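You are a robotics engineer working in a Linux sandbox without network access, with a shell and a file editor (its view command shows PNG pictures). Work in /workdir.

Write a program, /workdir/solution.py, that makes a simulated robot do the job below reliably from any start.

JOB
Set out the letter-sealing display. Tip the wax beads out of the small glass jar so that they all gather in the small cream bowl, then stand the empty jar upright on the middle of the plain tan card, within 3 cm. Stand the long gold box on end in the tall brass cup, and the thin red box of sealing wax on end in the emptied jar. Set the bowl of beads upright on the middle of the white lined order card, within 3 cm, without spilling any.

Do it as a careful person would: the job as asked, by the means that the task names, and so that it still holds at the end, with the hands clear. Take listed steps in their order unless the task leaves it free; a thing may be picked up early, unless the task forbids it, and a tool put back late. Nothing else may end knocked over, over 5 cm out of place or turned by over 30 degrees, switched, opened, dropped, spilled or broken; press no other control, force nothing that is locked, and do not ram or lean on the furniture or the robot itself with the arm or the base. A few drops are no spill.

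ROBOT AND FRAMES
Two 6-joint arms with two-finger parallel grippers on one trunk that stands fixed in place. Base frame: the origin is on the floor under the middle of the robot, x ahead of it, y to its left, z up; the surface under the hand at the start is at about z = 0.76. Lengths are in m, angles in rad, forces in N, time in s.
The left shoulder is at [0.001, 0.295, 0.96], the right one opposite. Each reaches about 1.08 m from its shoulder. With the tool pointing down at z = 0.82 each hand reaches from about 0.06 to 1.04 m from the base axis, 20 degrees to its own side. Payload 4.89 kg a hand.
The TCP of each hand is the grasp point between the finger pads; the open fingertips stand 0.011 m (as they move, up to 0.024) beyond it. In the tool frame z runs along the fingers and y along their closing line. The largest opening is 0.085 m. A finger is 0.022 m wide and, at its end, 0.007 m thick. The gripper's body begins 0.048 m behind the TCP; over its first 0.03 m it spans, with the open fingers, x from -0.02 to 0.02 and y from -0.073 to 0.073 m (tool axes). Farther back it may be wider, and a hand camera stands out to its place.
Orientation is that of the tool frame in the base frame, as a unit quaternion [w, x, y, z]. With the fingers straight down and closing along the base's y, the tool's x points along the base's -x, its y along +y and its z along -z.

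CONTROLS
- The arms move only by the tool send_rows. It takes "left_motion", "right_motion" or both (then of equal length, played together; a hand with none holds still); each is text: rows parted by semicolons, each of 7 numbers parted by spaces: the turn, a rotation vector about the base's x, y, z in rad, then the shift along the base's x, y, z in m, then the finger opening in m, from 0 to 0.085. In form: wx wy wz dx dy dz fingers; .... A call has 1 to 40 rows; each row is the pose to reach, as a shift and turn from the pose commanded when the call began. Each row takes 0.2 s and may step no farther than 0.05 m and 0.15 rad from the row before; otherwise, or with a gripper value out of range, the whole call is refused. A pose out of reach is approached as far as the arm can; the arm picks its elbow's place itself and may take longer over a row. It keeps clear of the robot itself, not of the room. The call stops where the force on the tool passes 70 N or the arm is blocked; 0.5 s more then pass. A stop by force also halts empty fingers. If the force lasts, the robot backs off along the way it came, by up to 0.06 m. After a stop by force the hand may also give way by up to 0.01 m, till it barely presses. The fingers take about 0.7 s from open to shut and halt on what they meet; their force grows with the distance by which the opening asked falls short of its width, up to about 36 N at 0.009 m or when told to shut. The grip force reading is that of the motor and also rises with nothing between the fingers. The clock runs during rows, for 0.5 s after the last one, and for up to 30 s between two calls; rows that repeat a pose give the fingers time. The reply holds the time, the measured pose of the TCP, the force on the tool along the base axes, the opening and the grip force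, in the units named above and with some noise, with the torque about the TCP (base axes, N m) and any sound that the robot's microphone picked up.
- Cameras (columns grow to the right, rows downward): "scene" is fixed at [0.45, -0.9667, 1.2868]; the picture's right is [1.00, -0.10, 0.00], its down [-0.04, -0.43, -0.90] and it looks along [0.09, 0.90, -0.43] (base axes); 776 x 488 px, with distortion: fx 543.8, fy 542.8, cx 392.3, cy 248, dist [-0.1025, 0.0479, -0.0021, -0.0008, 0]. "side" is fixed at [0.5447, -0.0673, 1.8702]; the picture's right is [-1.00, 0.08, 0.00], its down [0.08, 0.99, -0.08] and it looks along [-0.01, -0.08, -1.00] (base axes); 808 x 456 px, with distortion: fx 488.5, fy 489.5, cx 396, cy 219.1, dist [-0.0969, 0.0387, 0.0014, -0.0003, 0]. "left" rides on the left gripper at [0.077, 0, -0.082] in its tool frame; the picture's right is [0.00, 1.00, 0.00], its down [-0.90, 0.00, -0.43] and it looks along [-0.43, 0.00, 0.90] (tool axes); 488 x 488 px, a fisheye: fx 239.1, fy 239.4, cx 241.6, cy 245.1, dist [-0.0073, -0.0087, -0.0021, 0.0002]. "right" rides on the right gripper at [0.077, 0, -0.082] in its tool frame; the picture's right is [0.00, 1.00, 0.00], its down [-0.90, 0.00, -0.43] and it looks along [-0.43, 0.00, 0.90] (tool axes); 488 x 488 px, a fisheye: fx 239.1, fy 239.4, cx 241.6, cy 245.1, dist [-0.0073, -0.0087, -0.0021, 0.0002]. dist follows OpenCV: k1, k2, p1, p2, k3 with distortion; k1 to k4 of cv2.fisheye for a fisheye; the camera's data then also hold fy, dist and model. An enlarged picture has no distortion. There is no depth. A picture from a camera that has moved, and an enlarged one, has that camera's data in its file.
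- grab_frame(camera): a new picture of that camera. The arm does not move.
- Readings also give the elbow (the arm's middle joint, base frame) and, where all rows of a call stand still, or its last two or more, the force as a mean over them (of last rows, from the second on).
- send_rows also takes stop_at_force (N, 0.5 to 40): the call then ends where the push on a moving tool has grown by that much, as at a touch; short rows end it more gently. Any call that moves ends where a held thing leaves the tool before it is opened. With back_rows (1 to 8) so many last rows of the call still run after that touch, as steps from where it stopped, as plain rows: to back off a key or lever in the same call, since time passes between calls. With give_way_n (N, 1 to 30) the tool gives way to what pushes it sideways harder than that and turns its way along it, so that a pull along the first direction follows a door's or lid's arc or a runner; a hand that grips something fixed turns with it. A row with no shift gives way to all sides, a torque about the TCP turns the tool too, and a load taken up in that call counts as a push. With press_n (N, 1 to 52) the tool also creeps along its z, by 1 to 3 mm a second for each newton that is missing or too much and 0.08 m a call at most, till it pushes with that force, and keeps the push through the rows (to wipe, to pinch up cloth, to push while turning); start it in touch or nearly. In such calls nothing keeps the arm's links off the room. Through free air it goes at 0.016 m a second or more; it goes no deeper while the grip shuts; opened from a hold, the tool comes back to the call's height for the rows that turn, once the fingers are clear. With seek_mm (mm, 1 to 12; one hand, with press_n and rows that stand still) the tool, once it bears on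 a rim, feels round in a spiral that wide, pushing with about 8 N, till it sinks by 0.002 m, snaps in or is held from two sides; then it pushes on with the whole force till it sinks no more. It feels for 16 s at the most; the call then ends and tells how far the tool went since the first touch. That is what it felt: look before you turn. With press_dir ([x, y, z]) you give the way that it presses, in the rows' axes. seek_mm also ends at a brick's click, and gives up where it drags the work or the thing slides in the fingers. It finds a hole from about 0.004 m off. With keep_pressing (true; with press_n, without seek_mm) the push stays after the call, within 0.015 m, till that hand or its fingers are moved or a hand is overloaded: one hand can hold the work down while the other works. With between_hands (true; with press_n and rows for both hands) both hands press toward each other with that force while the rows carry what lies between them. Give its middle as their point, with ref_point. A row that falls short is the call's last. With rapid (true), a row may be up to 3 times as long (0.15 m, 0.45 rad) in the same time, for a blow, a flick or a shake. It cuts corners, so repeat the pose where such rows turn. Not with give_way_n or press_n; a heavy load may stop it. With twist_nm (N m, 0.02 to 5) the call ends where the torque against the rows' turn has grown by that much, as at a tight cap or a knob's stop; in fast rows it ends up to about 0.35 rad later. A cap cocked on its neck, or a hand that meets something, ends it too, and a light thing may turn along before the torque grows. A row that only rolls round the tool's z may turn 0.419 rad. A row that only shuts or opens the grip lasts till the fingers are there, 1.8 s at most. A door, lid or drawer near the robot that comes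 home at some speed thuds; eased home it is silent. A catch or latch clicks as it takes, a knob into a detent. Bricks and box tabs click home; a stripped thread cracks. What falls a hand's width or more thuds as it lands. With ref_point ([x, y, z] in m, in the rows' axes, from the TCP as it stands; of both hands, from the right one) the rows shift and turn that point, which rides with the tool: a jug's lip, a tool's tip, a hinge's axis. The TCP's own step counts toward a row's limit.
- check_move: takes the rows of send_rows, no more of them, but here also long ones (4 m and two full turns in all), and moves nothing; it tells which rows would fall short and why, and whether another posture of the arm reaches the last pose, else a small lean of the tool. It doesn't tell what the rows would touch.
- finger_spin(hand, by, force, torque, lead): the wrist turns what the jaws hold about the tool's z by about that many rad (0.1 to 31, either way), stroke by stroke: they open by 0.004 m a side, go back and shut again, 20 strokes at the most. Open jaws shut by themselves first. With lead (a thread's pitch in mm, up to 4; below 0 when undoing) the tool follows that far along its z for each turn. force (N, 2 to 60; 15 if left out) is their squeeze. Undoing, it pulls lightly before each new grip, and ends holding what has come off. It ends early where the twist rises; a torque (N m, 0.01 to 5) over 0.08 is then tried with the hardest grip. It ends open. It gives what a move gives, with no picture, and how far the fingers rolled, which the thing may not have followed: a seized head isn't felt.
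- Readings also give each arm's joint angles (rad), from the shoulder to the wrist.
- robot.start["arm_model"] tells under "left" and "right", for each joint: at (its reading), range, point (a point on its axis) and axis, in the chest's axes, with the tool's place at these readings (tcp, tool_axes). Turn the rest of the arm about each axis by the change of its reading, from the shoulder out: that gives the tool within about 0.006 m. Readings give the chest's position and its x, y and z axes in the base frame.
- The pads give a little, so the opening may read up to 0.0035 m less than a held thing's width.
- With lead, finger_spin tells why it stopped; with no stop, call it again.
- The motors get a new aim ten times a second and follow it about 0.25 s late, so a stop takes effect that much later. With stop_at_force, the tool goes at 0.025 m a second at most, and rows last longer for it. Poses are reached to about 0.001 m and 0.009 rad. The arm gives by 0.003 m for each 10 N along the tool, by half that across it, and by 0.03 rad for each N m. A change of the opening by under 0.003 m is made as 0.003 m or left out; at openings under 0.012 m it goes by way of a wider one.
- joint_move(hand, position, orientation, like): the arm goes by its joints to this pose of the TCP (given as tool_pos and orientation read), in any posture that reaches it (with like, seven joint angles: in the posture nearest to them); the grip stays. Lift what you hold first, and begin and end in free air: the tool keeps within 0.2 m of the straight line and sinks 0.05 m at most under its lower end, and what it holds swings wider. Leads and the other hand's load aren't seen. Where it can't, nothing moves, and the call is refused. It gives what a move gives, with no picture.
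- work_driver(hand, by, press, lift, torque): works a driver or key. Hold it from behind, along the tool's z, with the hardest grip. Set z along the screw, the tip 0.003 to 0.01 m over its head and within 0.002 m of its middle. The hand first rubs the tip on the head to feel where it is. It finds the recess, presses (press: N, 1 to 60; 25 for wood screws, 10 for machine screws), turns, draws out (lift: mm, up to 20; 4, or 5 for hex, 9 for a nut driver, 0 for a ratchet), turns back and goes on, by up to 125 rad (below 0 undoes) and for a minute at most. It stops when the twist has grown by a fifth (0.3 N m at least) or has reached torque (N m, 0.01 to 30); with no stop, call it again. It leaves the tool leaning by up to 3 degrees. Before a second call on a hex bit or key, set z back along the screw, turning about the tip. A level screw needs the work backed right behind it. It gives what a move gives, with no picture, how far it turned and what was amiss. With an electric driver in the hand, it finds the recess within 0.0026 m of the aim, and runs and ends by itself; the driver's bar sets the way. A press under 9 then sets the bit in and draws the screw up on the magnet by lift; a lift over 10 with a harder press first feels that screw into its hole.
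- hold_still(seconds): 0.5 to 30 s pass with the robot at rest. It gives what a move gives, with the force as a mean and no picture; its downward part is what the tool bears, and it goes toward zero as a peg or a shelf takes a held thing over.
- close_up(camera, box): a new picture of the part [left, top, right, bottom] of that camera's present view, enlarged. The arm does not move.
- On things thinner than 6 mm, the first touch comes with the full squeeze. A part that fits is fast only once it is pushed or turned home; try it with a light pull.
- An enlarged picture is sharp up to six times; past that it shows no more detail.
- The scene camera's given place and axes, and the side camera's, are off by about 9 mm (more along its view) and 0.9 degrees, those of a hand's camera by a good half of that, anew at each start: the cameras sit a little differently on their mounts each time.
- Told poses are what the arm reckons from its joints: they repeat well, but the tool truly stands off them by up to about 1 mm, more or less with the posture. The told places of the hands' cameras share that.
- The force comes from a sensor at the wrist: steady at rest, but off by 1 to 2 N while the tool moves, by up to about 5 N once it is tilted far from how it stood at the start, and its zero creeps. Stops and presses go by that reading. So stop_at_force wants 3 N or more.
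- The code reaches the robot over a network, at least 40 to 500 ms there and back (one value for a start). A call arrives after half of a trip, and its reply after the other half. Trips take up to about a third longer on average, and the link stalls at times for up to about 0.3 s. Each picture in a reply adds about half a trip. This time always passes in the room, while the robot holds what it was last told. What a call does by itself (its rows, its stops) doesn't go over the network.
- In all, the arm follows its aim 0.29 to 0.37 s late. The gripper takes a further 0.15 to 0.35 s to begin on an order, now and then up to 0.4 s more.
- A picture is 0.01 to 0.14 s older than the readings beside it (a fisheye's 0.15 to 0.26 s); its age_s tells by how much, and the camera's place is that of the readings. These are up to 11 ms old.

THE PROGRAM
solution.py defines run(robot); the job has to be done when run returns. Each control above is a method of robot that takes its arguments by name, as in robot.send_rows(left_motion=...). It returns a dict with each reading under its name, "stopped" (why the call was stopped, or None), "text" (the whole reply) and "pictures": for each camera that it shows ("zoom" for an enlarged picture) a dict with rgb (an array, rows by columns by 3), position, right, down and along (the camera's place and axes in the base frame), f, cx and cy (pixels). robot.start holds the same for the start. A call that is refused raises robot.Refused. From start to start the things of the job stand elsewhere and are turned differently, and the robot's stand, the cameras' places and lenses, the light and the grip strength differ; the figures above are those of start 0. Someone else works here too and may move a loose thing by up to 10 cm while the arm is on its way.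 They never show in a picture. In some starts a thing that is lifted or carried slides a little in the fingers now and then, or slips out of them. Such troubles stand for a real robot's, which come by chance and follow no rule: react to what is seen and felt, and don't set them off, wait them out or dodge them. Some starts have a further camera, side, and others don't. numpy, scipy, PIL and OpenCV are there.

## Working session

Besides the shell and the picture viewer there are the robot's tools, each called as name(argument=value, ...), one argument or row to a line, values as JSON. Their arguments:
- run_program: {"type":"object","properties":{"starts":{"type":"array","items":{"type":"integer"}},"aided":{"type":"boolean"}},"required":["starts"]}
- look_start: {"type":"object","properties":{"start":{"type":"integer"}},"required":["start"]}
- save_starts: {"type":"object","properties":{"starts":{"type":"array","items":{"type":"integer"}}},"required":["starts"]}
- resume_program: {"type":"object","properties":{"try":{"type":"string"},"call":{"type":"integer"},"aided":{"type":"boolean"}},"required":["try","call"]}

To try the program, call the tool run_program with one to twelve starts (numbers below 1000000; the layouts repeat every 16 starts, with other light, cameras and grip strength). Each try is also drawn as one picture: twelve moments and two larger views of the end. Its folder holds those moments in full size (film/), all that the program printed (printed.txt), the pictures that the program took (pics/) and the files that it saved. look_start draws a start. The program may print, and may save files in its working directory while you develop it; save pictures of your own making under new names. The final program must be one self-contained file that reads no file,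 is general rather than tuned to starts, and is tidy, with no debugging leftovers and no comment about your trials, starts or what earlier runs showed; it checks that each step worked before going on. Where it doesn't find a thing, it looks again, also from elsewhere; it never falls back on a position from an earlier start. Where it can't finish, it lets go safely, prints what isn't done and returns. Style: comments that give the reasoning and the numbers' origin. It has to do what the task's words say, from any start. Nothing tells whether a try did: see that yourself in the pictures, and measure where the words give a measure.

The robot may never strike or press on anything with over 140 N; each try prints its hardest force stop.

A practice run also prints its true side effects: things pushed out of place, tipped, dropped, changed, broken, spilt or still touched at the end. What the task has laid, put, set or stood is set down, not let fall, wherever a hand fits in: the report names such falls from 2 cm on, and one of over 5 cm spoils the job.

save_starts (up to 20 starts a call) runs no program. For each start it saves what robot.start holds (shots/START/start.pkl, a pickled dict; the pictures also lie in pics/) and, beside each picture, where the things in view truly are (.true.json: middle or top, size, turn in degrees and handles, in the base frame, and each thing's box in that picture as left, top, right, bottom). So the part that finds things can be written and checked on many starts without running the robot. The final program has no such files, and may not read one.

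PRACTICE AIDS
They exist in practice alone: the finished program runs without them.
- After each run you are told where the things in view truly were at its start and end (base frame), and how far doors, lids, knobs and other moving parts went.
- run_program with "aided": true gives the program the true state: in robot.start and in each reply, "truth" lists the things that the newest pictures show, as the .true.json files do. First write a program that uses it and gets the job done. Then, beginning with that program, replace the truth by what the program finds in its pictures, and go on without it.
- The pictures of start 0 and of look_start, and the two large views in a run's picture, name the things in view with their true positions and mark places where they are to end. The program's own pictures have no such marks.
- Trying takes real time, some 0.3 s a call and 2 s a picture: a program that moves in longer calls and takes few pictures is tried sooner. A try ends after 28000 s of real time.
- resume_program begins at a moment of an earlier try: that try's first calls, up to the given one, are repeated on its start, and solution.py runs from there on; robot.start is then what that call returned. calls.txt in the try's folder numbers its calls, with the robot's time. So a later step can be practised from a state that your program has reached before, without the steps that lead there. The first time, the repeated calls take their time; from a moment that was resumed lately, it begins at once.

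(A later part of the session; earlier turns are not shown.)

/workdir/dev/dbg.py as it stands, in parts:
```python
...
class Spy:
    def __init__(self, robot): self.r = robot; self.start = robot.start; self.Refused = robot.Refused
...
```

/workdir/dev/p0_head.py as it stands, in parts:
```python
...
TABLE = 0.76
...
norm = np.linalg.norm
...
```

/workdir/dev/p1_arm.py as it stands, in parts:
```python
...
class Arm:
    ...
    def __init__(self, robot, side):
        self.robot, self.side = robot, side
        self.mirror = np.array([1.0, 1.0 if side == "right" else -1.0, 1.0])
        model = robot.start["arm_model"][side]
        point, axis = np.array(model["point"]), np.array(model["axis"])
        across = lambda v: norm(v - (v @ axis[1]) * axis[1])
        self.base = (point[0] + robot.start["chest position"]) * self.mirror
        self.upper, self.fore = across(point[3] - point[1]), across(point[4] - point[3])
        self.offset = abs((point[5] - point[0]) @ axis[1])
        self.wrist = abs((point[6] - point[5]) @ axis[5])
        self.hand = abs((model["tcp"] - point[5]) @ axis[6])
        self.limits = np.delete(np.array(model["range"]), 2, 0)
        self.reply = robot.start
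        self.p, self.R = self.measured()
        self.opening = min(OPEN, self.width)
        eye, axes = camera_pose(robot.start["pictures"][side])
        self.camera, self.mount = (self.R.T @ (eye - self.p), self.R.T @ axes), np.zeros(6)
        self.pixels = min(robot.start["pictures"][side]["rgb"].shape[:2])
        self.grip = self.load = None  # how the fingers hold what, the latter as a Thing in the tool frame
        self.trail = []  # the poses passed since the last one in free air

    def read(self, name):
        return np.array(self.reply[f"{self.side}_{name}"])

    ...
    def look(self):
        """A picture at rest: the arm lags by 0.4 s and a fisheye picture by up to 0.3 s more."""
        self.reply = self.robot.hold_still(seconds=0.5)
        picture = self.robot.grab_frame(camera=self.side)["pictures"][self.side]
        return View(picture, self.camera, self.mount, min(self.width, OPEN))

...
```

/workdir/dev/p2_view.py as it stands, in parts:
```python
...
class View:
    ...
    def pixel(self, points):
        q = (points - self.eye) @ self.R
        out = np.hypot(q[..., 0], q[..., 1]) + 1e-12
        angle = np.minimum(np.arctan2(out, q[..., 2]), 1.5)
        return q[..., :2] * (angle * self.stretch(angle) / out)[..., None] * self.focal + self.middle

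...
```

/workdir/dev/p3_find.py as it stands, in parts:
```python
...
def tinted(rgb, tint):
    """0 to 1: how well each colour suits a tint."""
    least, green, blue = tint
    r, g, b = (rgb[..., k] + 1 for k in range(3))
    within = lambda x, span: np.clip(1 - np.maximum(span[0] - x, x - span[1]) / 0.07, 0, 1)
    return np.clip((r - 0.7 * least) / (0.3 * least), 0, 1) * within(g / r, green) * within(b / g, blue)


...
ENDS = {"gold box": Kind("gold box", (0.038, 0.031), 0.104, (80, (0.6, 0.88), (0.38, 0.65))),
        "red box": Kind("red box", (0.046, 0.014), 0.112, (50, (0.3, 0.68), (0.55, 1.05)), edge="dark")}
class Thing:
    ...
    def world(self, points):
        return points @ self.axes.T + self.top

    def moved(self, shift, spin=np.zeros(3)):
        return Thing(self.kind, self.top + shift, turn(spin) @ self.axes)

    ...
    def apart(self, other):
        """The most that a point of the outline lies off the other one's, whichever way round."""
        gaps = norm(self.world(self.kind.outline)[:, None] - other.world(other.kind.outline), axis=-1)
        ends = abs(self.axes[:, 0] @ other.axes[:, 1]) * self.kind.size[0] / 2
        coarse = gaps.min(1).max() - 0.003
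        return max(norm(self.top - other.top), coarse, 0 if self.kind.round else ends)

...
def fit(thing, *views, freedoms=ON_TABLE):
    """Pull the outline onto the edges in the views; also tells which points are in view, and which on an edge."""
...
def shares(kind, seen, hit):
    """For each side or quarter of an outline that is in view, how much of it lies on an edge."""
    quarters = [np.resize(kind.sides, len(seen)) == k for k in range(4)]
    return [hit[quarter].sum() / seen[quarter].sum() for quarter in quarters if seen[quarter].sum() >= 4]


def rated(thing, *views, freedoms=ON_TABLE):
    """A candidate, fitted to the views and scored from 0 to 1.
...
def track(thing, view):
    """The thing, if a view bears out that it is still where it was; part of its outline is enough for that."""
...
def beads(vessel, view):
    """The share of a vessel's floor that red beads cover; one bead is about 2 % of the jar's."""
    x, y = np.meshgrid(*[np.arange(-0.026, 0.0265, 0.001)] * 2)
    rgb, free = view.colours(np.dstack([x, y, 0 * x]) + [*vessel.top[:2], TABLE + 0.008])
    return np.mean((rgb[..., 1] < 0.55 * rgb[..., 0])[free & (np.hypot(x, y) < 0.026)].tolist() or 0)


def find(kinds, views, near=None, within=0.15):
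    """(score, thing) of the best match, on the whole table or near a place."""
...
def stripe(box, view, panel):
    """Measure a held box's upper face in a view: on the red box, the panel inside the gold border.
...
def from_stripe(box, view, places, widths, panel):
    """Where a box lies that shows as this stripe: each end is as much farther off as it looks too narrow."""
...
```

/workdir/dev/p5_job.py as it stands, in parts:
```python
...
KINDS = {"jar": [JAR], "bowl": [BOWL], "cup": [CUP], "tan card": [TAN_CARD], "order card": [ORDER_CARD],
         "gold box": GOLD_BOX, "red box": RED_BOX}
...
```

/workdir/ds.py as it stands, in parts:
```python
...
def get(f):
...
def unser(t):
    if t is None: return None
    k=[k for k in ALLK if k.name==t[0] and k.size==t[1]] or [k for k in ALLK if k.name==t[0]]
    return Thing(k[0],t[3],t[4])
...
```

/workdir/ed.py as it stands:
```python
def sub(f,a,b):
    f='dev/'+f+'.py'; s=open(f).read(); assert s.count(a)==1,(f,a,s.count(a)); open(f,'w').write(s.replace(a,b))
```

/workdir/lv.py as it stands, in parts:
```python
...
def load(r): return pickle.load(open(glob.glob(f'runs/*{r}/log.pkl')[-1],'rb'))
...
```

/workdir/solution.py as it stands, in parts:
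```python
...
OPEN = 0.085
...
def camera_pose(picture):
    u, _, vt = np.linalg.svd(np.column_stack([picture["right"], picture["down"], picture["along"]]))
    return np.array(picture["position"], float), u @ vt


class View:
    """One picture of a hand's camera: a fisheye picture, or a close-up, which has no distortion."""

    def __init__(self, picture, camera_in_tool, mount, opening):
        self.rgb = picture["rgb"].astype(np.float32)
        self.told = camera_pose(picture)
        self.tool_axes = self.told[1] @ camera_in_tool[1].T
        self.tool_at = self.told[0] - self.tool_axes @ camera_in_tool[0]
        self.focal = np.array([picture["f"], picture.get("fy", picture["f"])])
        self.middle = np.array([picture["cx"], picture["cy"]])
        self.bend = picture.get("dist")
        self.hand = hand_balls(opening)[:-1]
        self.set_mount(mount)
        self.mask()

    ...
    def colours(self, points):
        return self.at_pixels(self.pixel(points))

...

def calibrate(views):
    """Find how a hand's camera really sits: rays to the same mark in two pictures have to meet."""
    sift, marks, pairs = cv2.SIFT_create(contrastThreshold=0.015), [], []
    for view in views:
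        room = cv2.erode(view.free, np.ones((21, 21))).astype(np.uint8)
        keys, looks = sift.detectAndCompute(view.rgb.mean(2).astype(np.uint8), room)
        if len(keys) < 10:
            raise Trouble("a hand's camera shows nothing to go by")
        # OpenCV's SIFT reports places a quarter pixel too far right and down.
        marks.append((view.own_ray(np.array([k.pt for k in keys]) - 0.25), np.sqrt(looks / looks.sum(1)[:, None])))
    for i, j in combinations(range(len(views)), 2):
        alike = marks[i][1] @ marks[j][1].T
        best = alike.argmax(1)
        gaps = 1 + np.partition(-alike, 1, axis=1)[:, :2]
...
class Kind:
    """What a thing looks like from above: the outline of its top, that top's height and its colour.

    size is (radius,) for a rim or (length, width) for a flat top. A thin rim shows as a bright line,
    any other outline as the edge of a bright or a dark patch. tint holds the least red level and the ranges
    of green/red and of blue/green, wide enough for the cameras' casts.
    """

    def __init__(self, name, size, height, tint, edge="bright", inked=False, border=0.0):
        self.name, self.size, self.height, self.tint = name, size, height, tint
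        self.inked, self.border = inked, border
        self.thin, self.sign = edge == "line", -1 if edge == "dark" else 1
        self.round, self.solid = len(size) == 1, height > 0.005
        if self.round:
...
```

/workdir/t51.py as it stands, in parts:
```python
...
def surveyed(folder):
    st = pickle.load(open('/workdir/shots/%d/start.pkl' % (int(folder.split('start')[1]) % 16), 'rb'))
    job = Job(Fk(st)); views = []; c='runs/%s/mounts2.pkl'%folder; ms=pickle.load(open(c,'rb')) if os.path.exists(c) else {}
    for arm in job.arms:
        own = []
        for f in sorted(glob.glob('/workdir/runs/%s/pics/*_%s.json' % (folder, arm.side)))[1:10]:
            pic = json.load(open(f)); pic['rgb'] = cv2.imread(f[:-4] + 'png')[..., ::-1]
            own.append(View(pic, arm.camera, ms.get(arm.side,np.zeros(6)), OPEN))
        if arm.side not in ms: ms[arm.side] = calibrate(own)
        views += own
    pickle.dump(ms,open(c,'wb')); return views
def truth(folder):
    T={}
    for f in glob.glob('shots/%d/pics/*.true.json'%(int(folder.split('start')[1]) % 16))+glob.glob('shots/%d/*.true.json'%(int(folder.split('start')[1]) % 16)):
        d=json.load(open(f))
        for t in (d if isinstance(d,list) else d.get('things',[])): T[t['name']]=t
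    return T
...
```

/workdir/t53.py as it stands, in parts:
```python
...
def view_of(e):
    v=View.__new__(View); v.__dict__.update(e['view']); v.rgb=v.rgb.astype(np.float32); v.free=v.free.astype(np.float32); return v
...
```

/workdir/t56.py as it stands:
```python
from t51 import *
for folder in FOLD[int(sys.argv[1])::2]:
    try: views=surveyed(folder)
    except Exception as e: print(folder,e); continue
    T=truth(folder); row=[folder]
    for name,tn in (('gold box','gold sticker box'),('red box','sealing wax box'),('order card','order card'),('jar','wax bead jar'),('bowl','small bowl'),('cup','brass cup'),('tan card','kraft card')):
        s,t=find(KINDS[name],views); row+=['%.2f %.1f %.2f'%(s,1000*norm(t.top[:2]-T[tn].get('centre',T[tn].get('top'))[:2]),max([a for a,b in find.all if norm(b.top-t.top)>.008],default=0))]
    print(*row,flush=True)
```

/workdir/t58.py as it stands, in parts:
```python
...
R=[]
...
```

```bash
cd /workdir; python - <<'E'
from ed import sub
sub('p2_view','''    def __init__(self, picture, camera_in_tool, mount, opening):
        self.rgb = picture["rgb"].astype(np.float32)
''','''    def __init__(self, picture, camera_in_tool, mount, opening, cast=(1, 1, 1)):
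        raw = picture["rgb"].astype(np.float32)
        rgb = raw / np.float32(cast)
        # A channel that is burnt out, or nearly, tells no more than that it is at least as bright as the others.
        self.rgb = rgb + np.clip((raw - 225) / 30, 0, 1) * (rgb.max(2, keepdims=True) - rgb)
''')
sub('p2_view','''def calibrate(views):''','''def colour_cast(view):
    """A camera's gains for red, green and blue, read off the gripper's grey body; the room warms that by 5 %."""
    y, z = np.meshgrid(np.linspace(-0.008, 0.008, 40), np.linspace(-0.068, -0.06, 20))
    grey = view.colours(np.dstack([0 * y + 0.02, y, z]) @ view.tool_axes.T + view.tool_at)[0].mean((0, 1)) + 0.1
    return grey / grey[1] / [1.05, 1, 1]


def calibrate(views):''')
sub('p2_view','view.rgb.mean(2).astype(np.uint8)','view.rgb.mean(2).clip(0, 255).astype(np.uint8)')
sub('p1_arm','''        eye, axes = camera_pose(robot.start["pictures"][side])
        self.camera, self.mount = (self.R.T @ (eye - self.p), self.R.T @ axes), np.zeros(6)
        self.pixels = min(robot.start["pictures"][side]["rgb"].shape[:2])
''','''        picture = robot.start["pictures"][side]
        eye, axes = camera_pose(picture)
        self.camera, self.mount = (self.R.T @ (eye - self.p), self.R.T @ axes), np.zeros(6)
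        self.cast = colour_cast(View(picture, self.camera, self.mount, self.opening))
        self.pixels = min(picture["rgb"].shape[:2])
''')
s=open('dev/p1_arm.py').read()
assert s.count('self.mount, min(self.width, OPEN))')==2
open('dev/p1_arm.py','w').write(s.replace('self.mount, min(self.width, OPEN))','self.mount, min(self.width, OPEN), self.cast)'))
sub('p3_find',"of green/red and of blue/green, wide enough for the cameras' casts.","of green/red and of blue/green, wide enough for glare and for what is left of a camera's cast.")
E
grep -n "View(" *.py dev/dbg.py dev/resume.py | grep -v solution.py | cut -c1-200; cat dev/dbg.py ds.py t45.py t55.py t58.py
```

```text
cal_test.py:4:def load(f,m=np.zeros(6)): return View(pickle.load(open(f,'rb'))['pic'],m)
ds.py:13:        v=[View(p,cam_in_tool(d['start'],side),ms.get(side,np.zeros(6)),OPEN) for p in d[side]]
off.py:18:            own.append(View(pic, arm.camera, np.zeros(6), OPEN))
t29.py:9:        v=[View(p,cam_in_tool(d['start'],side),np.zeros(6),OPEN) for p in d[side]]
t51.py:9:            own.append(View(pic, arm.camera, ms.get(arm.side,np.zeros(6)), OPEN))
dev/resume.py:14:            own.append(View(pic, arm.camera, np.zeros(6), OPEN))


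# DEV ONLY
import pickle, time
np.set_printoptions(precision=4, suppress=True, linewidth=170)
TRUE = {'jar':'wax bead jar','bowl':'small bowl','cup':'brass cup','tan card':'kraft card','order card':'order card','gold box':'gold sticker box','red box':'sealing wax box'}
KNAME = {'glass jar':'jar','cream bowl':'bowl','brass cup':'cup'}
LOG, TRUTH, STATE = [], {}, {'n': 0, 't': 0}
def middle(t):
    return t.top - t.axes[:, 2] * (t.kind.height - 0.004 if t.kind is CUP else t.kind.height / 2)
def off(t):
    T = TRUTH.get(TRUE[KNAME.get(t.kind.name, t.kind.name)])
    if not T: return ''
    return ' err[%.1f %.1f %.1f] tilt %s' % (*(1000 * (middle(t) - T.get('centre', T.get('top')))), T.get('tilt'))
def ser(t):
    if t is None: return None
    return (t.kind.name, t.kind.size, t.kind.height, t.top, t.axes, 0)
def say(*a):
    open('log.txt', 'a').write('#%d t%.0f ' % (STATE['n'], STATE['t']) + ' '.join(str(x) for x in a) + '\n')
def note(what, *a, score=None, **kw):
    if what in ('found', 'spot', 'held', 'low', 'seek', 'mishap', 'zoom', 'end'):
        name, t = a[:2]
        extra = '' if score is None else ' s%.2f' % score
        if what == 'held':
            extra += '/%.0f d%.1f turn %.1f' % (np.degrees(np.arccos(t.axes[2, 2].clip(-1, 1))), 1000 * norm(middle(t) - middle(a[3])), np.degrees(norm(turn_of(t.axes @ a[3].axes.T))))
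        if what == 'zoom': say('zoom', extra, 'panel %.2f' % (1000 * (kw['panel'] or 0)))
        else: say(what, name or t.kind.name, ('NONE' if t is None else '%s' % middle(t) + off(t)) + extra)
        if len(a) > 2:
            v = a[2]
            LOG.append(dict(what=what, name=name, n=STATE['n'], thing=ser(t), prior=ser(a[3]) if len(a) > 3 else None, truth=dict(TRUTH), score=score, **kw,
                            view={k: (x.astype(np.uint8) if k in ('rgb', 'free') else x) for k, x in v.__dict__.items()}))
    elif what == 'grasp':
        name, cost, arm, grip, thing = a
        if arm is None: return say('grasp', name, 'INF')
        p, R = grip.poses(thing)[-1]
        say('grasp', name, 'cost %.2f' % cost, arm.side, 'head %.0f lean %.0f open %.3f' % (np.degrees(np.arctan2(thing.axes[1, 0], thing.axes[0, 0])), np.degrees(np.arccos(np.clip(-R[2, 2], -1, 1))), grip.opening), p)
    else:
        say(what, *[('%.4f' % x if isinstance(x, float) else x) for x in a])
class Spy:
    def __init__(self, robot): self.r = robot; self.start = robot.start; self.Refused = robot.Refused
    def __getattr__(self, k):
        def call(**kw):
            out = getattr(self.r, k)(**kw)
            STATE['n'] += 1; STATE['t'] = out.get('time', STATE['t'])
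            for t in out.get('truth', []): TRUTH[t['name']] = t
            if out.get('stopped'): say('STOP', k, out['stopped'][:75])
            for line in out.get('text', '').splitlines():
                if 'sound' in line.lower() or 'heard' in line.lower(): say('SOUND', line)
            return out
        return call
_run = run
def run(robot):
    try: _run(Spy(robot))
    finally:
        say('end'); pickle.dump(LOG, open('log.pkl', 'wb'))
import pickle,glob,os,time,sys
for f in ['p0_head','p2_view','p3_find','p1_arm','p4_plan','p5_job','dbg']: exec(compile(open(f'dev/{f}.py').read(),f,'exec'))
from mont import mont
def say(*a): pass
FS=sorted(glob.glob('runs/00[45]*/survey.pkl'))
def cam_in_tool(st,side):
    c,R=camera_pose(st['pictures'][side]); T=Rotation.from_quat(np.roll(st[side+'_orientation'],-1)).as_matrix()
    return T.T@(c-st[side+'_tool_pos']),T.T@R
def get(f):
    d=pickle.load(open(f,'rb')); vs=[]; c=f.replace('survey.pkl','mounts.pkl')
    ms=pickle.load(open(c,'rb')) if os.path.exists(c) else {}
    for side in('right','left'):
        v=[View(p,cam_in_tool(d['start'],side),ms.get(side,np.zeros(6)),OPEN) for p in d[side]]
        if side not in ms: ms[side]=calibrate(v)
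        vs+=v
    pickle.dump(ms,open(c,'wb'))
    return vs,d['truth']
ALLK=[JAR,BOWL,CUP,TAN_CARD,ORDER_CARD]+GOLD_BOX+RED_BOX
def unser(t):
    if t is None: return None
    k=[k for k in ALLK if k.name==t[0] and k.size==t[1]] or [k for k in ALLK if k.name==t[0]]
    return Thing(k[0],t[3],t[4])
class Fake:
    def __init__(s,start): s.start=start
def job_of(f):
    c=f.replace('survey.pkl','job2.pkl'); d=pickle.load(open(f,'rb')); j=Job(Fake(d['start'])); j.poured=False
    if not os.path.exists(c):
        vs=get(f)[0]; th={n:find(k,vs)[1] for n,k in KINDS.items()}; r=Relief.__new__(Relief)
        pickle.dump(({n:ser(t) for n,t in th.items()},r.sweep(vs)),open(c,'wb'))
    th,(layer,sure)=pickle.load(open(c,'rb')); j.relief=Relief.__new__(Relief); j.relief.layer,j.relief.sure=layer,sure
    j.things={n:unser(t) for n,t in th.items()}; j.relief.leave_out(j.things.values())
    return j
def view_of(e):
    v=View.__new__(View); v.__dict__.update(e['view']); v.rgb=v.rgb.astype(np.float32); v.free=v.free.astype(np.float32); return v
from t44 import *
def rep(t,T):
    b=t.balls(0.02,0)[:,2]
    return 'd%s t%.0f/%s z%s'%(np.round(1000*(middle(t)-T['centre'])),np.degrees(np.arccos(abs(t.axes[2,2] if t.kind in (GOLD_BOX[0],RED_BOX[0]) else t.axes[2,1]))),T['tilt'],np.round(1000*(np.array([b.min(),b.max()])-T['foot_top_z'])))
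if __name__=='__main__':
  for r,E in cases():
    name=E[0]['name']; T=E[2]['truth'][TRUE[name]]
    views=[view_of(e) for e in E]
    if sys.argv[1]=='neg':
        for nm in ENDS:
            vs=[view_of(e) for e in E]
            if nm==name:
                for v in vs: v.hide(np.array([[*T['centre'],0.065]]))
            s,c=fallen(KINDS[nm],vs,vs[0].eye); print(r,nm,'neg %.2f'%s,middle(c),E[2]['truth'].get(TRUE[nm],{}).get('centre'))
        continue
    for n in eval(sys.argv[1]):
        t0=time.time(); s,c=fallen(KINDS[name],views[:n],views[0].eye); t1=time.time()
        print(r,name,n,'%.1fs s%.2f'%(t1-t0,s),rep(c,T),[int(track(c,v) is not None) for v in views],'| others',[round(float(a),2) for a,b in fallen.all if b.apart(c)>.01][:2])
from t45 import *
L=load('032_start192')
for first in (261,325,350):
    E=[e for e in L if e['what']=='seek' and e['n']>=first][:6]; views=[view_of(e) for e in E]
    s,c=fallen(GOLD_BOX,views,np.array([.86,.08,.8])); print('%.2f'%s,middle(c),c.axes[:,0],c.axes[:,2],c.kind.size,[round(float(a),2) for a,b in fallen.all[:8]], 'level',find(GOLD_BOX,views,middle(c),0.2)[0])
from lv import *
import copy as cp
R=[]
for f in sorted(glob.glob('runs/02[5689]*/log.pkl')+glob.glob('runs/032*/log.pkl'))[int(sys.argv[1])::2]:
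    for e in pickle.load(open(f,'rb')):
        if e['what'] in('spot','seek') and 'card' in e['name'] and e['score']>0.7:
            t=unser(e['thing']); v=view_of(e); k=t.kind; new=k.inside
            a=rated(t,v)[0]; k.inside=np.array([k.outline*s for s in (0.15, 0.3, 0.45, 0.6, 0.72)]); b=rated(t,v)[0]; k.inside=new
            R.append((a-b,a,b,f[5:17],e['n'],e['name']))
R.sort(); print(len(R),np.mean([r[0] for r in R]))
for r in R[:5]+R[-2:]: print('%.2f new %.2f old %.2f'%r[:3],*r[3:])
```

```bash
cd /workdir; sed -i "s/(x.astype(np.uint8) if k in ('rgb', 'free') else x)/(x.clip(0, 255).astype(np.uint8) if k in ('rgb', 'free') else x)/" dev/dbg.py
python - <<'E'
s=open('t51.py').read()
s=s.replace("        own = []\n","        own = []; f='/workdir/runs/%s/pics/000_%s.json'%(folder,arm.side); pic=json.load(open(f)); pic['rgb']=cv2.imread(f[:-4]+'png')[...,::-1]; cast=colour_cast(View(pic,arm.camera,np.zeros(6),OPEN))\n")
s=s.replace("ms.get(arm.side,np.zeros(6)), OPEN))","ms.get(arm.side,np.zeros(6)), OPEN, cast))")
open('t51.py','w').write(s)
E
cp t56_0.txt t56_0.old; cp t56_1.txt t56_1.old; cat lv.py t44.py | head -40
python - <<'E'
from t51 import *
for folder in ('033_start204','025_start129'):
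    views=surveyed(folder); T=truth(folder)
    for name,tn in (('gold box','gold sticker box'),('red box','sealing wax box'),('order card','order card'),('jar','wax bead jar'),('bowl','small bowl'),('cup','brass cup'),('tan card','kraft card')):
        s,t=find(KINDS[name],views); print(name,'%.2f %.1f %.2f'%(s,1000*norm(t.top[:2]-T[tn].get('centre',T[tn].get('top'))[:2]),max([a for a,b in find.all if norm(b.top-t.top)>.008],default=0)))
    if '204' in folder: cv2.imwrite('v/a.png',np.vstack([np.hstack([v.rgb.clip(0,255)[...,::-1] for v in views[k:k+3]]) for k in (0,3,6)]))
E
```

```text
from ds import *
def draw(e,size=400,mask=True):
    v=view_of(e); im=v.rgb[...,::-1].copy()
    if mask: im*=(.65+.35*v.free[...,None])
    k=size/488; im=cv2.resize(im.astype(np.uint8),(size,size),interpolation=cv2.INTER_CUBIC)
    for key,col in(('prior',(255,0,255)),('thing',(0,255,0))):
        t=unser(e[key])
        if t is not None:
            for u in v.pixel(t.world(t.kind.outline)): 
                u=((u+.5)*k-.5); 
                if 0<=u[0]<size-1 and 0<=u[1]<size-1: im[int(u[1]+.5),int(u[0]+.5)]=col
    return im
def load(r): return pickle.load(open(glob.glob(f'runs/*{r}/log.pkl')[-1],'rb'))
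if __name__=='__main__':
    L=load(sys.argv[1]); sel=eval(sys.argv[2]) if len(sys.argv)>2 else None; size=int(sys.argv[3]) if len(sys.argv)>3 else 350
    seen=set(); E=[]
    for e in L:
        if (sel is None or e['n'] in sel) and (e['n'] not in seen or sel is not None and len(sel)<7): E.append(e); seen.add(e['n'])
    cv2.imwrite('v/a.png',mont([draw(e,size) for e in E],1760//size,['%d %s'%(e['n'],e['what']) for e in E]))
from t41 import *
def cases():
    out=[]
    for run in sorted(glob.glob('runs/030_*'))+['runs/029_start177']:
        for k,E in enumerate(seeks(run[5:])):
            if len(E)>=6: out.append((run[-3:],E[:6])); break
    return out
if __name__=='__main__':
    K={'red box':Kind('r',(1,1),1,(25,(0.15,0.56),(0.5,1.15))),'gold box':Kind('g',(1,1),1,(35,(0.68,0.9),(0.25,0.58)))}
    ims=[];lab=[]
    for r,E in cases():
        name=E[0]['name']; T=E[2]['truth'][TRUE[name]]
        for e in (E[0],E[3]):
            v=view_of(e); u=v.pixel(np.array(T['centre'])).astype(int).clip(90,398)
            c=lambda im: cv2.resize(im[u[1]-90:u[1]+90,u[0]-90:u[0]+90].astype(np.uint8),(200,200))
            t=K[name].tinted(cv2.GaussianBlur(v.rgb,(0,0),1))
            ims+=[c(v.rgb[...,::-1]),c(np.dstack([t*255*v.free]*3))]; lab+=[r,'']
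    cv2.imwrite('v/a.png',mont(ims,8,lab))
gold box 1.00 1.6 0.67
red box 0.96 1.0 0.50
order card 1.00 0.4 0.58
jar 1.00 0.5 0.57
bowl 1.00 2.4 0.54
cup 1.00 0.3 0.30
tan card 1.00 1.6 0.48
gold box 0.99 0.9 0.56
red box 1.00 1.8 0.50
order card 1.00 0.9 0.52
jar 1.00 0.5 0.52
bowl 1.00 0.7 0.77
cup 1.00 1.1 0.32
tan card 1.00 1.3 0.52[ WARN:0@16.989] global loadsave.cpp:1063 imwrite_ Unsupported depth image for selected encoder is fallbacked to CV_8U.
```

View /workdir/v/a.png

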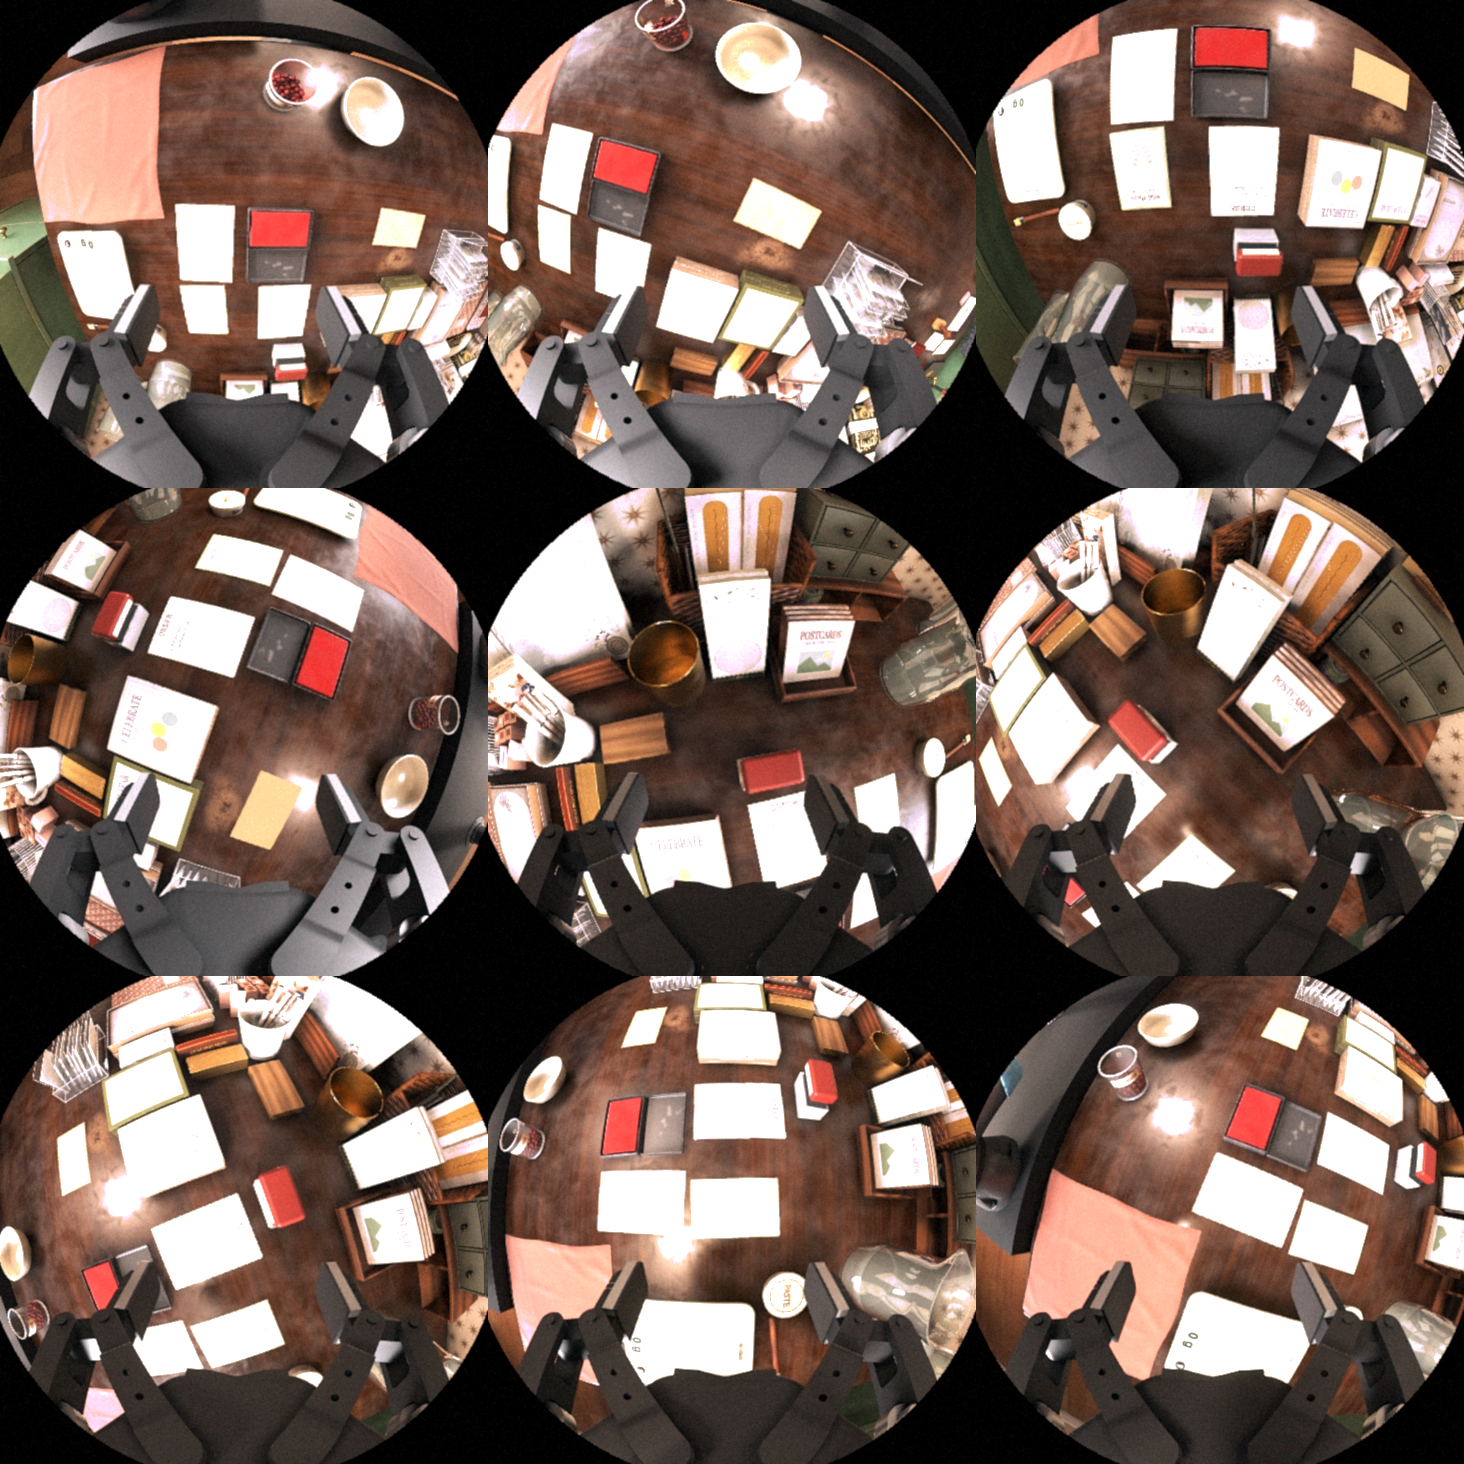

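```bash
cd /workdir; cat > t64.py <<'E'
# logged views: raw against balanced
from lv import *
P=pickle.load(open('t63.pkl','rb'))
def balanced(e,folder,L):
    v=view_of(e); sides=L
    return v
def side_of(folder,n):
    fs=glob.glob('runs/%s/pics/*.json'%folder)
    best=min(((abs(int(os.path.basename(f)[:3] if os.path.basename(f)[3]=='_' else os.path.basename(f)[:4])-n),f) for f in fs if f.endswith(('_left.json','_right.json'))))
    return 'left' if best[1].endswith('_left.json') else 'right'
def bal(v,c):
    w=copy(v); raw=v.rgb; rgb=raw/np.float32(c/c[1]/[1.05,1,1]); w.rgb=rgb+np.clip((raw-225)/30,0,1)*(rgb.max(2,keepdims=True)-rgb); return w
for f in sorted(glob.glob('runs/02[89]*/log.pkl')+glob.glob('runs/03[23]*/log.pkl'))[int(sys.argv[1])::2]:
    folder=f.split('/')[1]; n={'track':0,'end':0,'zoom':0,'beads':0}
    for e in pickle.load(open(f,'rb')):
        if e['what'] not in ('spot','end','zoom'): continue
        v=view_of(e); w=bal(v,P[folder,side_of(folder,e['n'])][0])
        if e['what']=='spot':
            p=unser(e['prior']); a,b=track(p,v),track(p,w); n['track']+=1
            if (a is None)!=(b is None) or (a is not None and a.apart(b)>.001): print(folder,e['n'],'track',e['name'],a is not None,b is not None,np.round(track.last,3))
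            if e['name']=='jar' and b is not None and norm(w.eye[:2]-b.top[:2])<.06:
                x,y=beads(b,v),beads(b,w); n['beads']+=1
                if (x>.008)!=(y>.008): print(folder,e['n'],'beads',x,y)
            if e['name']=='jar' and b is not None: jar=b
            if e['name']=='cup' and b is not None: cup=b
        if e['what']=='end':
            at=(jar if e['name']=='red box' else cup).top
            a,b=[find([ENDS[e['name']]],[x],at,.03)[0] for x in (v,w)]; n['end']+=1
            if abs(a-b)>.08 or b<.6: print(folder,e['n'],'end',e['name'],'%.2f %.2f'%(a,b))
        if e['what']=='zoom':
            box=unser(e['prior']); panel=e['panel'] or box.kind.size[1]-2*box.kind.border
            a,b=[stripe(box,x,panel) for x in (v,w)]; n['zoom']+=1
            if (a is None)!=(b is None): print(folder,e['n'],'zoom',a,b)
            elif a is not None:
                A,B=[from_stripe(box,v,*x,panel) for x in (a,b)]
                if A.apart(B)>.003: print(folder,e['n'],'zoom',box.kind.name,'%.1f'%(1000*A.apart(B)))
    print('.',folder,n,flush=True)
E
(python t56.py 0 > t56_0.txt; python t64.py 0 > t64_0.txt 2>&1) & (python t56.py 1 > t56_1.txt; python t64.py 1 > t64_1.txt 2>&1); wait; echo done
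```

```text
Still running in the background as job /tmp/bash_jobs.1000/ecb88345705b (pid 11757).
```

```bash
cd /workdir; python - <<'E'
import numpy as np
names=['gold','red','order','jar','bowl','cup','tan']
def rd(fs):
    D={}
    for f in fs:
        for l in open(f):
            w=l.split()
            if len(w)==22: D[w[0]]=np.array(w[1:],float).reshape(7,3)
            else: print('odd',l.strip())
    return D
new=rd(['t56_0.txt','t56_1.txt']); old=rd(['t56_0.old','t56_1.old'])
for lab,D in (('old',old),('new',new)):
    A=np.array(list(D.values())); print(lab,len(A))
    for k,n in enumerate(names): print('  %-6s min score %.2f  n<.87 %d  max err %.1f  max decoy %.2f  min margin %.2f'%(n,A[:,k,0].min(),(A[:,k,0]<.87).sum(),A[:,k,1].max(),A[:,k,2].max(),(A[:,k,0]-A[:,k,2]).min()))
E
grep -v '^\.' t64_0.txt t64_1.txt | cut -c1-150 | head -60; grep -c '^\.' t64_?.txt; tail -2 t64_0.txt
```

```text
old 94
  gold   min score 0.95  n<.87 0  max err 2.5  max decoy 0.68  min margin 0.32
  red    min score 0.90  n<.87 0  max err 2.9  max decoy 0.71  min margin 0.29
  order  min score 0.81  n<.87 1  max err 2.4  max decoy 0.73  min margin 0.27
  jar    min score 1.00  n<.87 0  max err 2.7  max decoy 0.76  min margin 0.24
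  bowl   min score 0.94  n<.87 0  max err 2.6  max decoy 0.85  min margin 0.15
  cup    min score 0.91  n<.87 0  max err 3.1  max decoy 0.43  min margin 0.54
  tan    min score 1.00  n<.87 0  max err 2.1  max decoy 0.57  min margin 0.43
new 94
  gold   min score 0.95  n<.87 0  max err 3.2  max decoy 0.78  min margin 0.22
  red    min score 0.90  n<.87 0  max err 2.9  max decoy 0.70  min margin 0.28
  order  min score 0.87  n<.87 0  max err 2.4  max decoy 0.73  min margin 0.27
  jar    min score 1.00  n<.87 0  max err 2.7  max decoy 0.73  min margin 0.27
  bowl   min score 1.00  n<.87 0  max err 2.6  max decoy 0.85  min margin 0.15
  cup    min score 0.93  n<.87 0  max err 3.1  max decoy 0.43  min margin 0.55
  tan    min score 1.00  n<.87 0  max err 2.2  max decoy 0.56  min margin 0.44
t64_0.txt:028_start157 231 track bowl True True [1.    0.99  0.002]
t64_0.txt:033_start206 215 track bowl True True [1.    0.917 0.001]
t64_1.txt:028_start160 235 beads 0.0037896731406916154 0.2700142112742776
t64_1.txt:028_start160 238 beads 0.006631927996210327 0.28659403126480343
t64_1.txt:033_start211 222 end red box 0.44 0.44
t64_1.txt:033_start211 226 end red box 0.38 0.38
t64_1.txt:033_start211 230 end red box 0.59 0.59
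t64_0.txt:24
t64_1.txt:24
. 033_start212 {'track': 55, 'end': 4, 'zoom': 12, 'beads': 5}
. 033_start214 {'track': 49, 'end': 4, 'zoom': 9, 'beads': 5}
```

```bash
cd /workdir; grep -E '^#(22[0-9]|23[0-9]|24[0-9]) ' runs/028_start160/log.txt | head -20; grep -E '^#(21[0-9]|22[0-9]|23[0-9]) ' runs/033_start211/log.txt | head -30; cat lv2.py; python lv2.py 420 028_start160:235,238:spot 033_start211:222,226,230:end
```

```text
#222 t482 STOP send_rows stopped in row 9 (right hand): the force on the tool changed by as much as 
#222 t482 down 0.0013 [ 0.4  0.1 -2.4] [-0.09  0.04  0.02]
#224 t483 low cream bowl [ 0.7508 -0.204   0.7871] err[1.8 1.0 1.1] tilt 2
#225 t486 released 0.0221 0.0220
#229 t495 spot bowl [ 0.7499 -0.2034  0.7845] err[-0.1 1.6 -0.5] tilt 0 s1.00
#229 t495 beads bowl 0.9356
#229 t495 spot order card [ 0.7509 -0.2037  0.7605] err[0.9 1.3 0.5] tilt 0 s1.00
#232 t501 spot cup [ 1.024  -0.0757  0.764 ] err[-0.0 1.3 -46.0] tilt 0 s1.00
#232 t501 end gold box NONE s1.00
#235 t508 spot jar [0.5509 0.0298 0.8025] err[-0.1 0.8 -0.5] tilt 0 s1.00
#235 t508 end red box NONE s0.89
#238 t512 spot jar [0.5509 0.0298 0.8025] err[-0.1 0.8 -0.5] tilt 0 s1.00
#238 t512 beads jar 0.0066
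#238 t512 spot tan card [0.5504 0.0308 0.7605] err[0.4 0.8 0.5] tilt 0 s1.00
#239 t517 end
#214 t387 spot bowl [ 0.7483 -0.256   0.7845] s1.00
#214 t387 beads bowl 0.8868
#214 t387 spot order card [ 0.75   -0.2551  0.7605] s1.00
#218 t394 spot cup [ 1.024  -0.1276  0.764 ] s1.00
#218 t394 end gold box NONE s1.00
#222 t401 spot jar [ 0.5508 -0.0205  0.8025] s1.00
#222 t401 end red box NONE s0.44
#226 t405 spot jar [ 0.551  -0.0205  0.8025] s1.00
#226 t405 end red box NONE s0.38
#230 t414 spot jar [ 0.5503 -0.0199  0.8025] s1.00
#230 t414 end red box NONE s0.59
#234 t418 spot jar [ 0.55   -0.0202  0.8025] s1.00
#234 t418 beads jar 0.3373
#234 t418 spot tan card [ 0.5495 -0.02    0.7605] s1.00
#235 t423 end
from lv import *
# python lv2.py size run:n[:what],... 
size=int(sys.argv[1]); ims=[]; labs=[]; C={}
for a in sys.argv[2:]:
    r,ns,*w=a.split(':'); L=C.setdefault(r,None) or load(r); C[r]=L
    for n in map(int,ns.split(',')):
        e=[e for e in L if e['n']==n and (not w or e['what']==w[0])][0]; ims.append(draw(e,size)); labs.append('%s %d %s'%(r[-7:],n,e['what']))
cv2.imwrite('v/a.png',mont(ims,min(len(ims),1760//size),labs))
```

View /workdir/v/a.png

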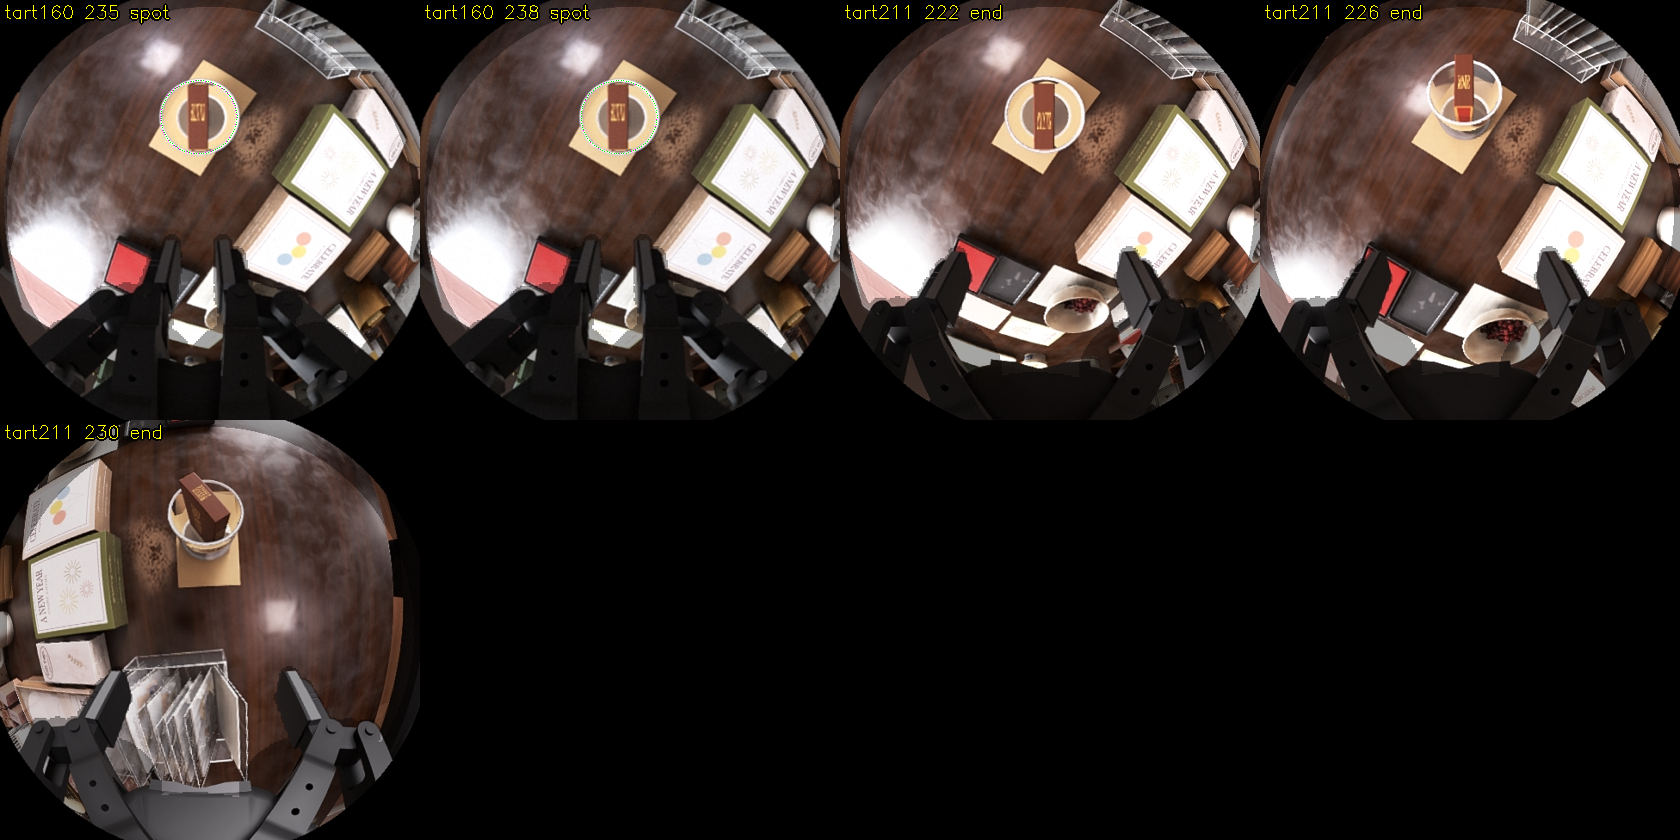

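```bash
cd /workdir; grep -h ' end red box' runs/02[5689]*/log.txt runs/03[23]*/log.txt | awk '{print $NF}' | sort | uniq -c | head -20 | tr '\n' ' '; echo; grep -h ' end gold box' runs/02[5689]*/log.txt runs/03[23]*/log.txt | awk '{print $NF}' | sort | uniq -c | head -12 | tr '\n' ' '; echo; python - <<'E'
from lv import *
L=load('033_start211'); ims=[]
for n in (222,226,230):
    e=[e for e in L if e['n']==n and e['what']=='end'][0]; jar=unser([e for e in L if e['n']==n and e['what']=='spot'][0]['thing']); v=view_of(e)
    s,t=find([ENDS['red box']],[v],jar.top,.03)
    print(n,[(round(float(a),2),np.round(1000*(b.top-jar.top)).tolist()) for a,b in find.all[:4]])
    th,seen,hit=fit(t,v); print(np.round(shares(t.kind,seen,hit),2),tinted(v.colours(t.world(t.kind.inside))[0],t.kind.tint).mean(),np.median(v.colours(t.world(t.kind.inside))[0],axis=(0,1)))
    u=v.pixel(jar.top).astype(int); k=5
    im=cv2.resize(v.rgb[u[1]-55:u[1]+55,u[0]-55:u[0]+55,::-1].astype(np.uint8),None,fx=k,fy=k,interpolation=cv2.INTER_CUBIC)
    for p,h in zip(v.pixel(t.world(t.kind.outline)),hit): cv2.circle(im,tuple(((p-u+55.5)*k).astype(int)),2,(0,255,0) if h else (255,0,255),-1)
    ims.append(im)
cv2.imwrite('v/a.png',np.hstack(ims))
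E
```

```text
      1 s0.38       1 s0.44       1 s0.59       1 s0.61       1 s0.67       1 s0.77       3 s0.78       3 s0.83       5 s0.89       1 s0.92       2 s0.93       2 s0.94      16 s0.95       1 s0.96      11 s0.97      84 s1.00 
      1 s0.96     133 s1.00 
222 [(0.44, [0.0, 1.0, 27.0]), (0.0, [1.0, 1.0, 27.0]), (0.0, [65.0, -31.0, 27.0]), (0.0, [63.0, -47.0, 27.0])]
[1.   1.   0.   0.94] 0.9285467 [143.6123  75.8418  58.0503]
226 [(0.38, [5.0, -14.0, 27.0]), (0.0, [81.0, -57.0, 27.0]), (0.0, [79.0, -73.0, 27.0]), (0.0, [5.0, -15.0, 27.0])]
[0.9  0.38 0.5  0.81] 0.7325023 [146.5518  78.0176  58.7729]
230 [(0.59, [7.0, 14.0, 27.0]), (0.0, [5.0, 15.0, 27.0]), (0.0, [65.0, -1.0, 27.0]), (0.0, [-39.0, 23.0, 27.0])]
[0.5  0.81 0.7  0.62] 0.94572103 [68.8682 39.6738 29.5449]
```

View /workdir/v/a.png

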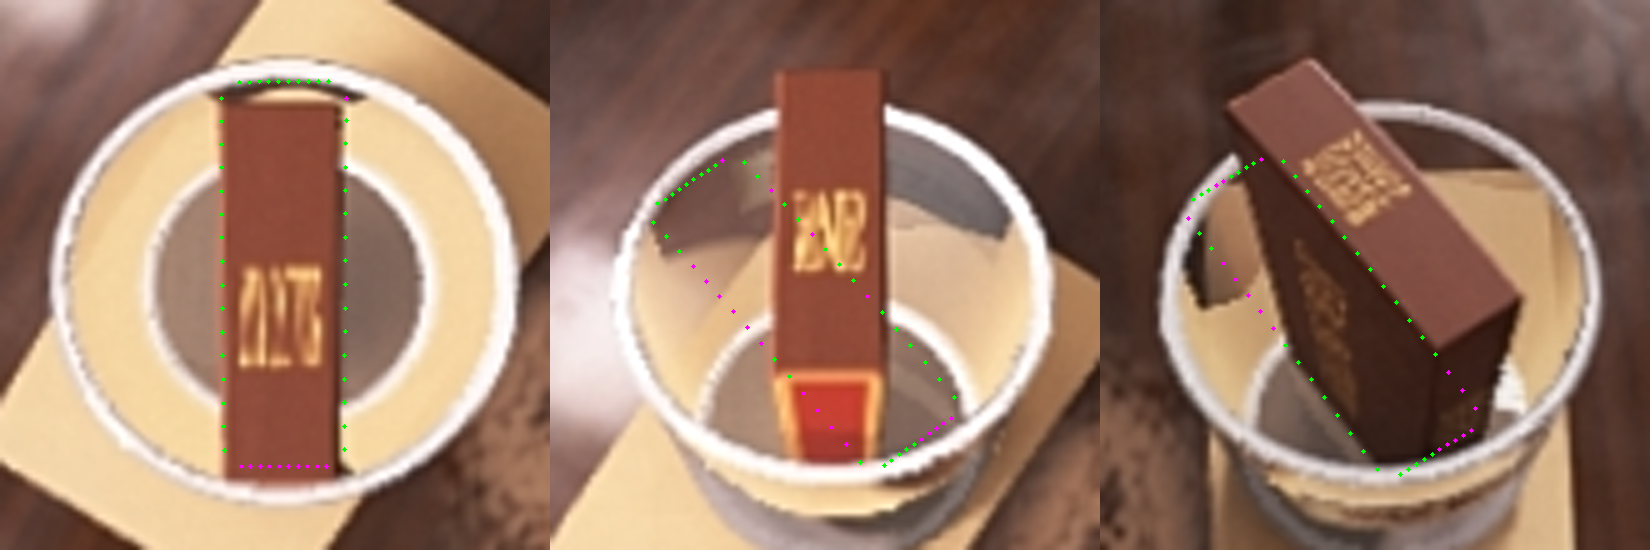

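```bash
cd /workdir; cat > t65.py <<'E'
from lv import *
R=[]
for f in sorted(glob.glob('runs/02[5689]*/log.pkl')+glob.glob('runs/03[023]*/log.pkl'))[int(sys.argv[1])::2]:
    L=pickle.load(open(f,'rb')); first={n:min([e['n'] for e in L if e['what']=='end' and e['name']==n],default=9999) for n in ENDS}
    ends={(e['n'],e['name']) for e in L if e['what']=='end'}
    for e in L:
        if e['what']=='spot' and e['name'] in ('jar','cup') and e['score']>.7:
            t=unser(e['thing']); v=view_of(e); box='red box' if e['name']=='jar' else 'gold box'
            full=(e['n'],box) in ends
            if not full and (e['n']>=first[box] or norm(v.eye[:2]-t.top[:2])>.1 or v.colours(t.world(t.kind.outline)[None])[1].mean()<.9 or v.eye[2]<TABLE+.24): continue
            if any(x['what']=='held' and x['n']==e['n'] for x in L): continue
            s,end=find([ENDS[box]],[v],t.top,.03)
            more=max(rated(end.moved(d*end.axes[:,0]),v)[0] for d in (-.004,.004)) if s>0 else 0
            R.append((box,full,s,more,f[5:17],e['n']))
pickle.dump(R,open('t65_%s.pkl'%sys.argv[1],'wb'))
E
(python t65.py 0 & python t65.py 1; wait); python - <<'E'
import pickle
R=pickle.load(open('/workdir/t65_0.pkl','rb'))+pickle.load(open('/workdir/t65_1.pkl','rb'))
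for box in ('red box','gold box'):
    for full in (True,False):
        x=sorted([r for r in R if r[:2]==(box,full)],key=lambda r:r[2]*(1 if full else -1)); print(box,full,len(x))
        for r in x[:8]: print('   %.2f %.2f'%r[2:4],*r[4:])
E
```

```text
red box True 134
   0.38 0.42 033_start211 226
   0.44 0.83 033_start211 222
   0.59 0.58 033_start211 230
   0.61 0.83 026_start140 240
   0.67 0.93 033_start210 201
   0.77 1.00 032_start196 250
   0.78 0.95 025_start136 238
   0.78 0.95 026_start146 198
red box False 169
   0.70 0.76 029_start171 63
   0.62 0.50 030_start180 63
   0.62 0.53 026_start149 62
   0.58 0.59 032_start202 63
   0.57 0.60 030_start188 63
   0.57 0.57 029_start171 71
   0.56 0.61 028_start154 66
   0.56 0.51 028_start162 63
gold box True 152
   0.08 0.13 030_start188 282
   0.09 0.11 030_start188 240
   0.10 0.11 030_start188 261
   0.19 0.19 030_start184 204
   0.22 0.24 030_start184 200
   0.32 0.40 030_start188 236
   0.37 0.34 030_start188 257
   0.37 0.40 030_start188 278
gold box False 0
```

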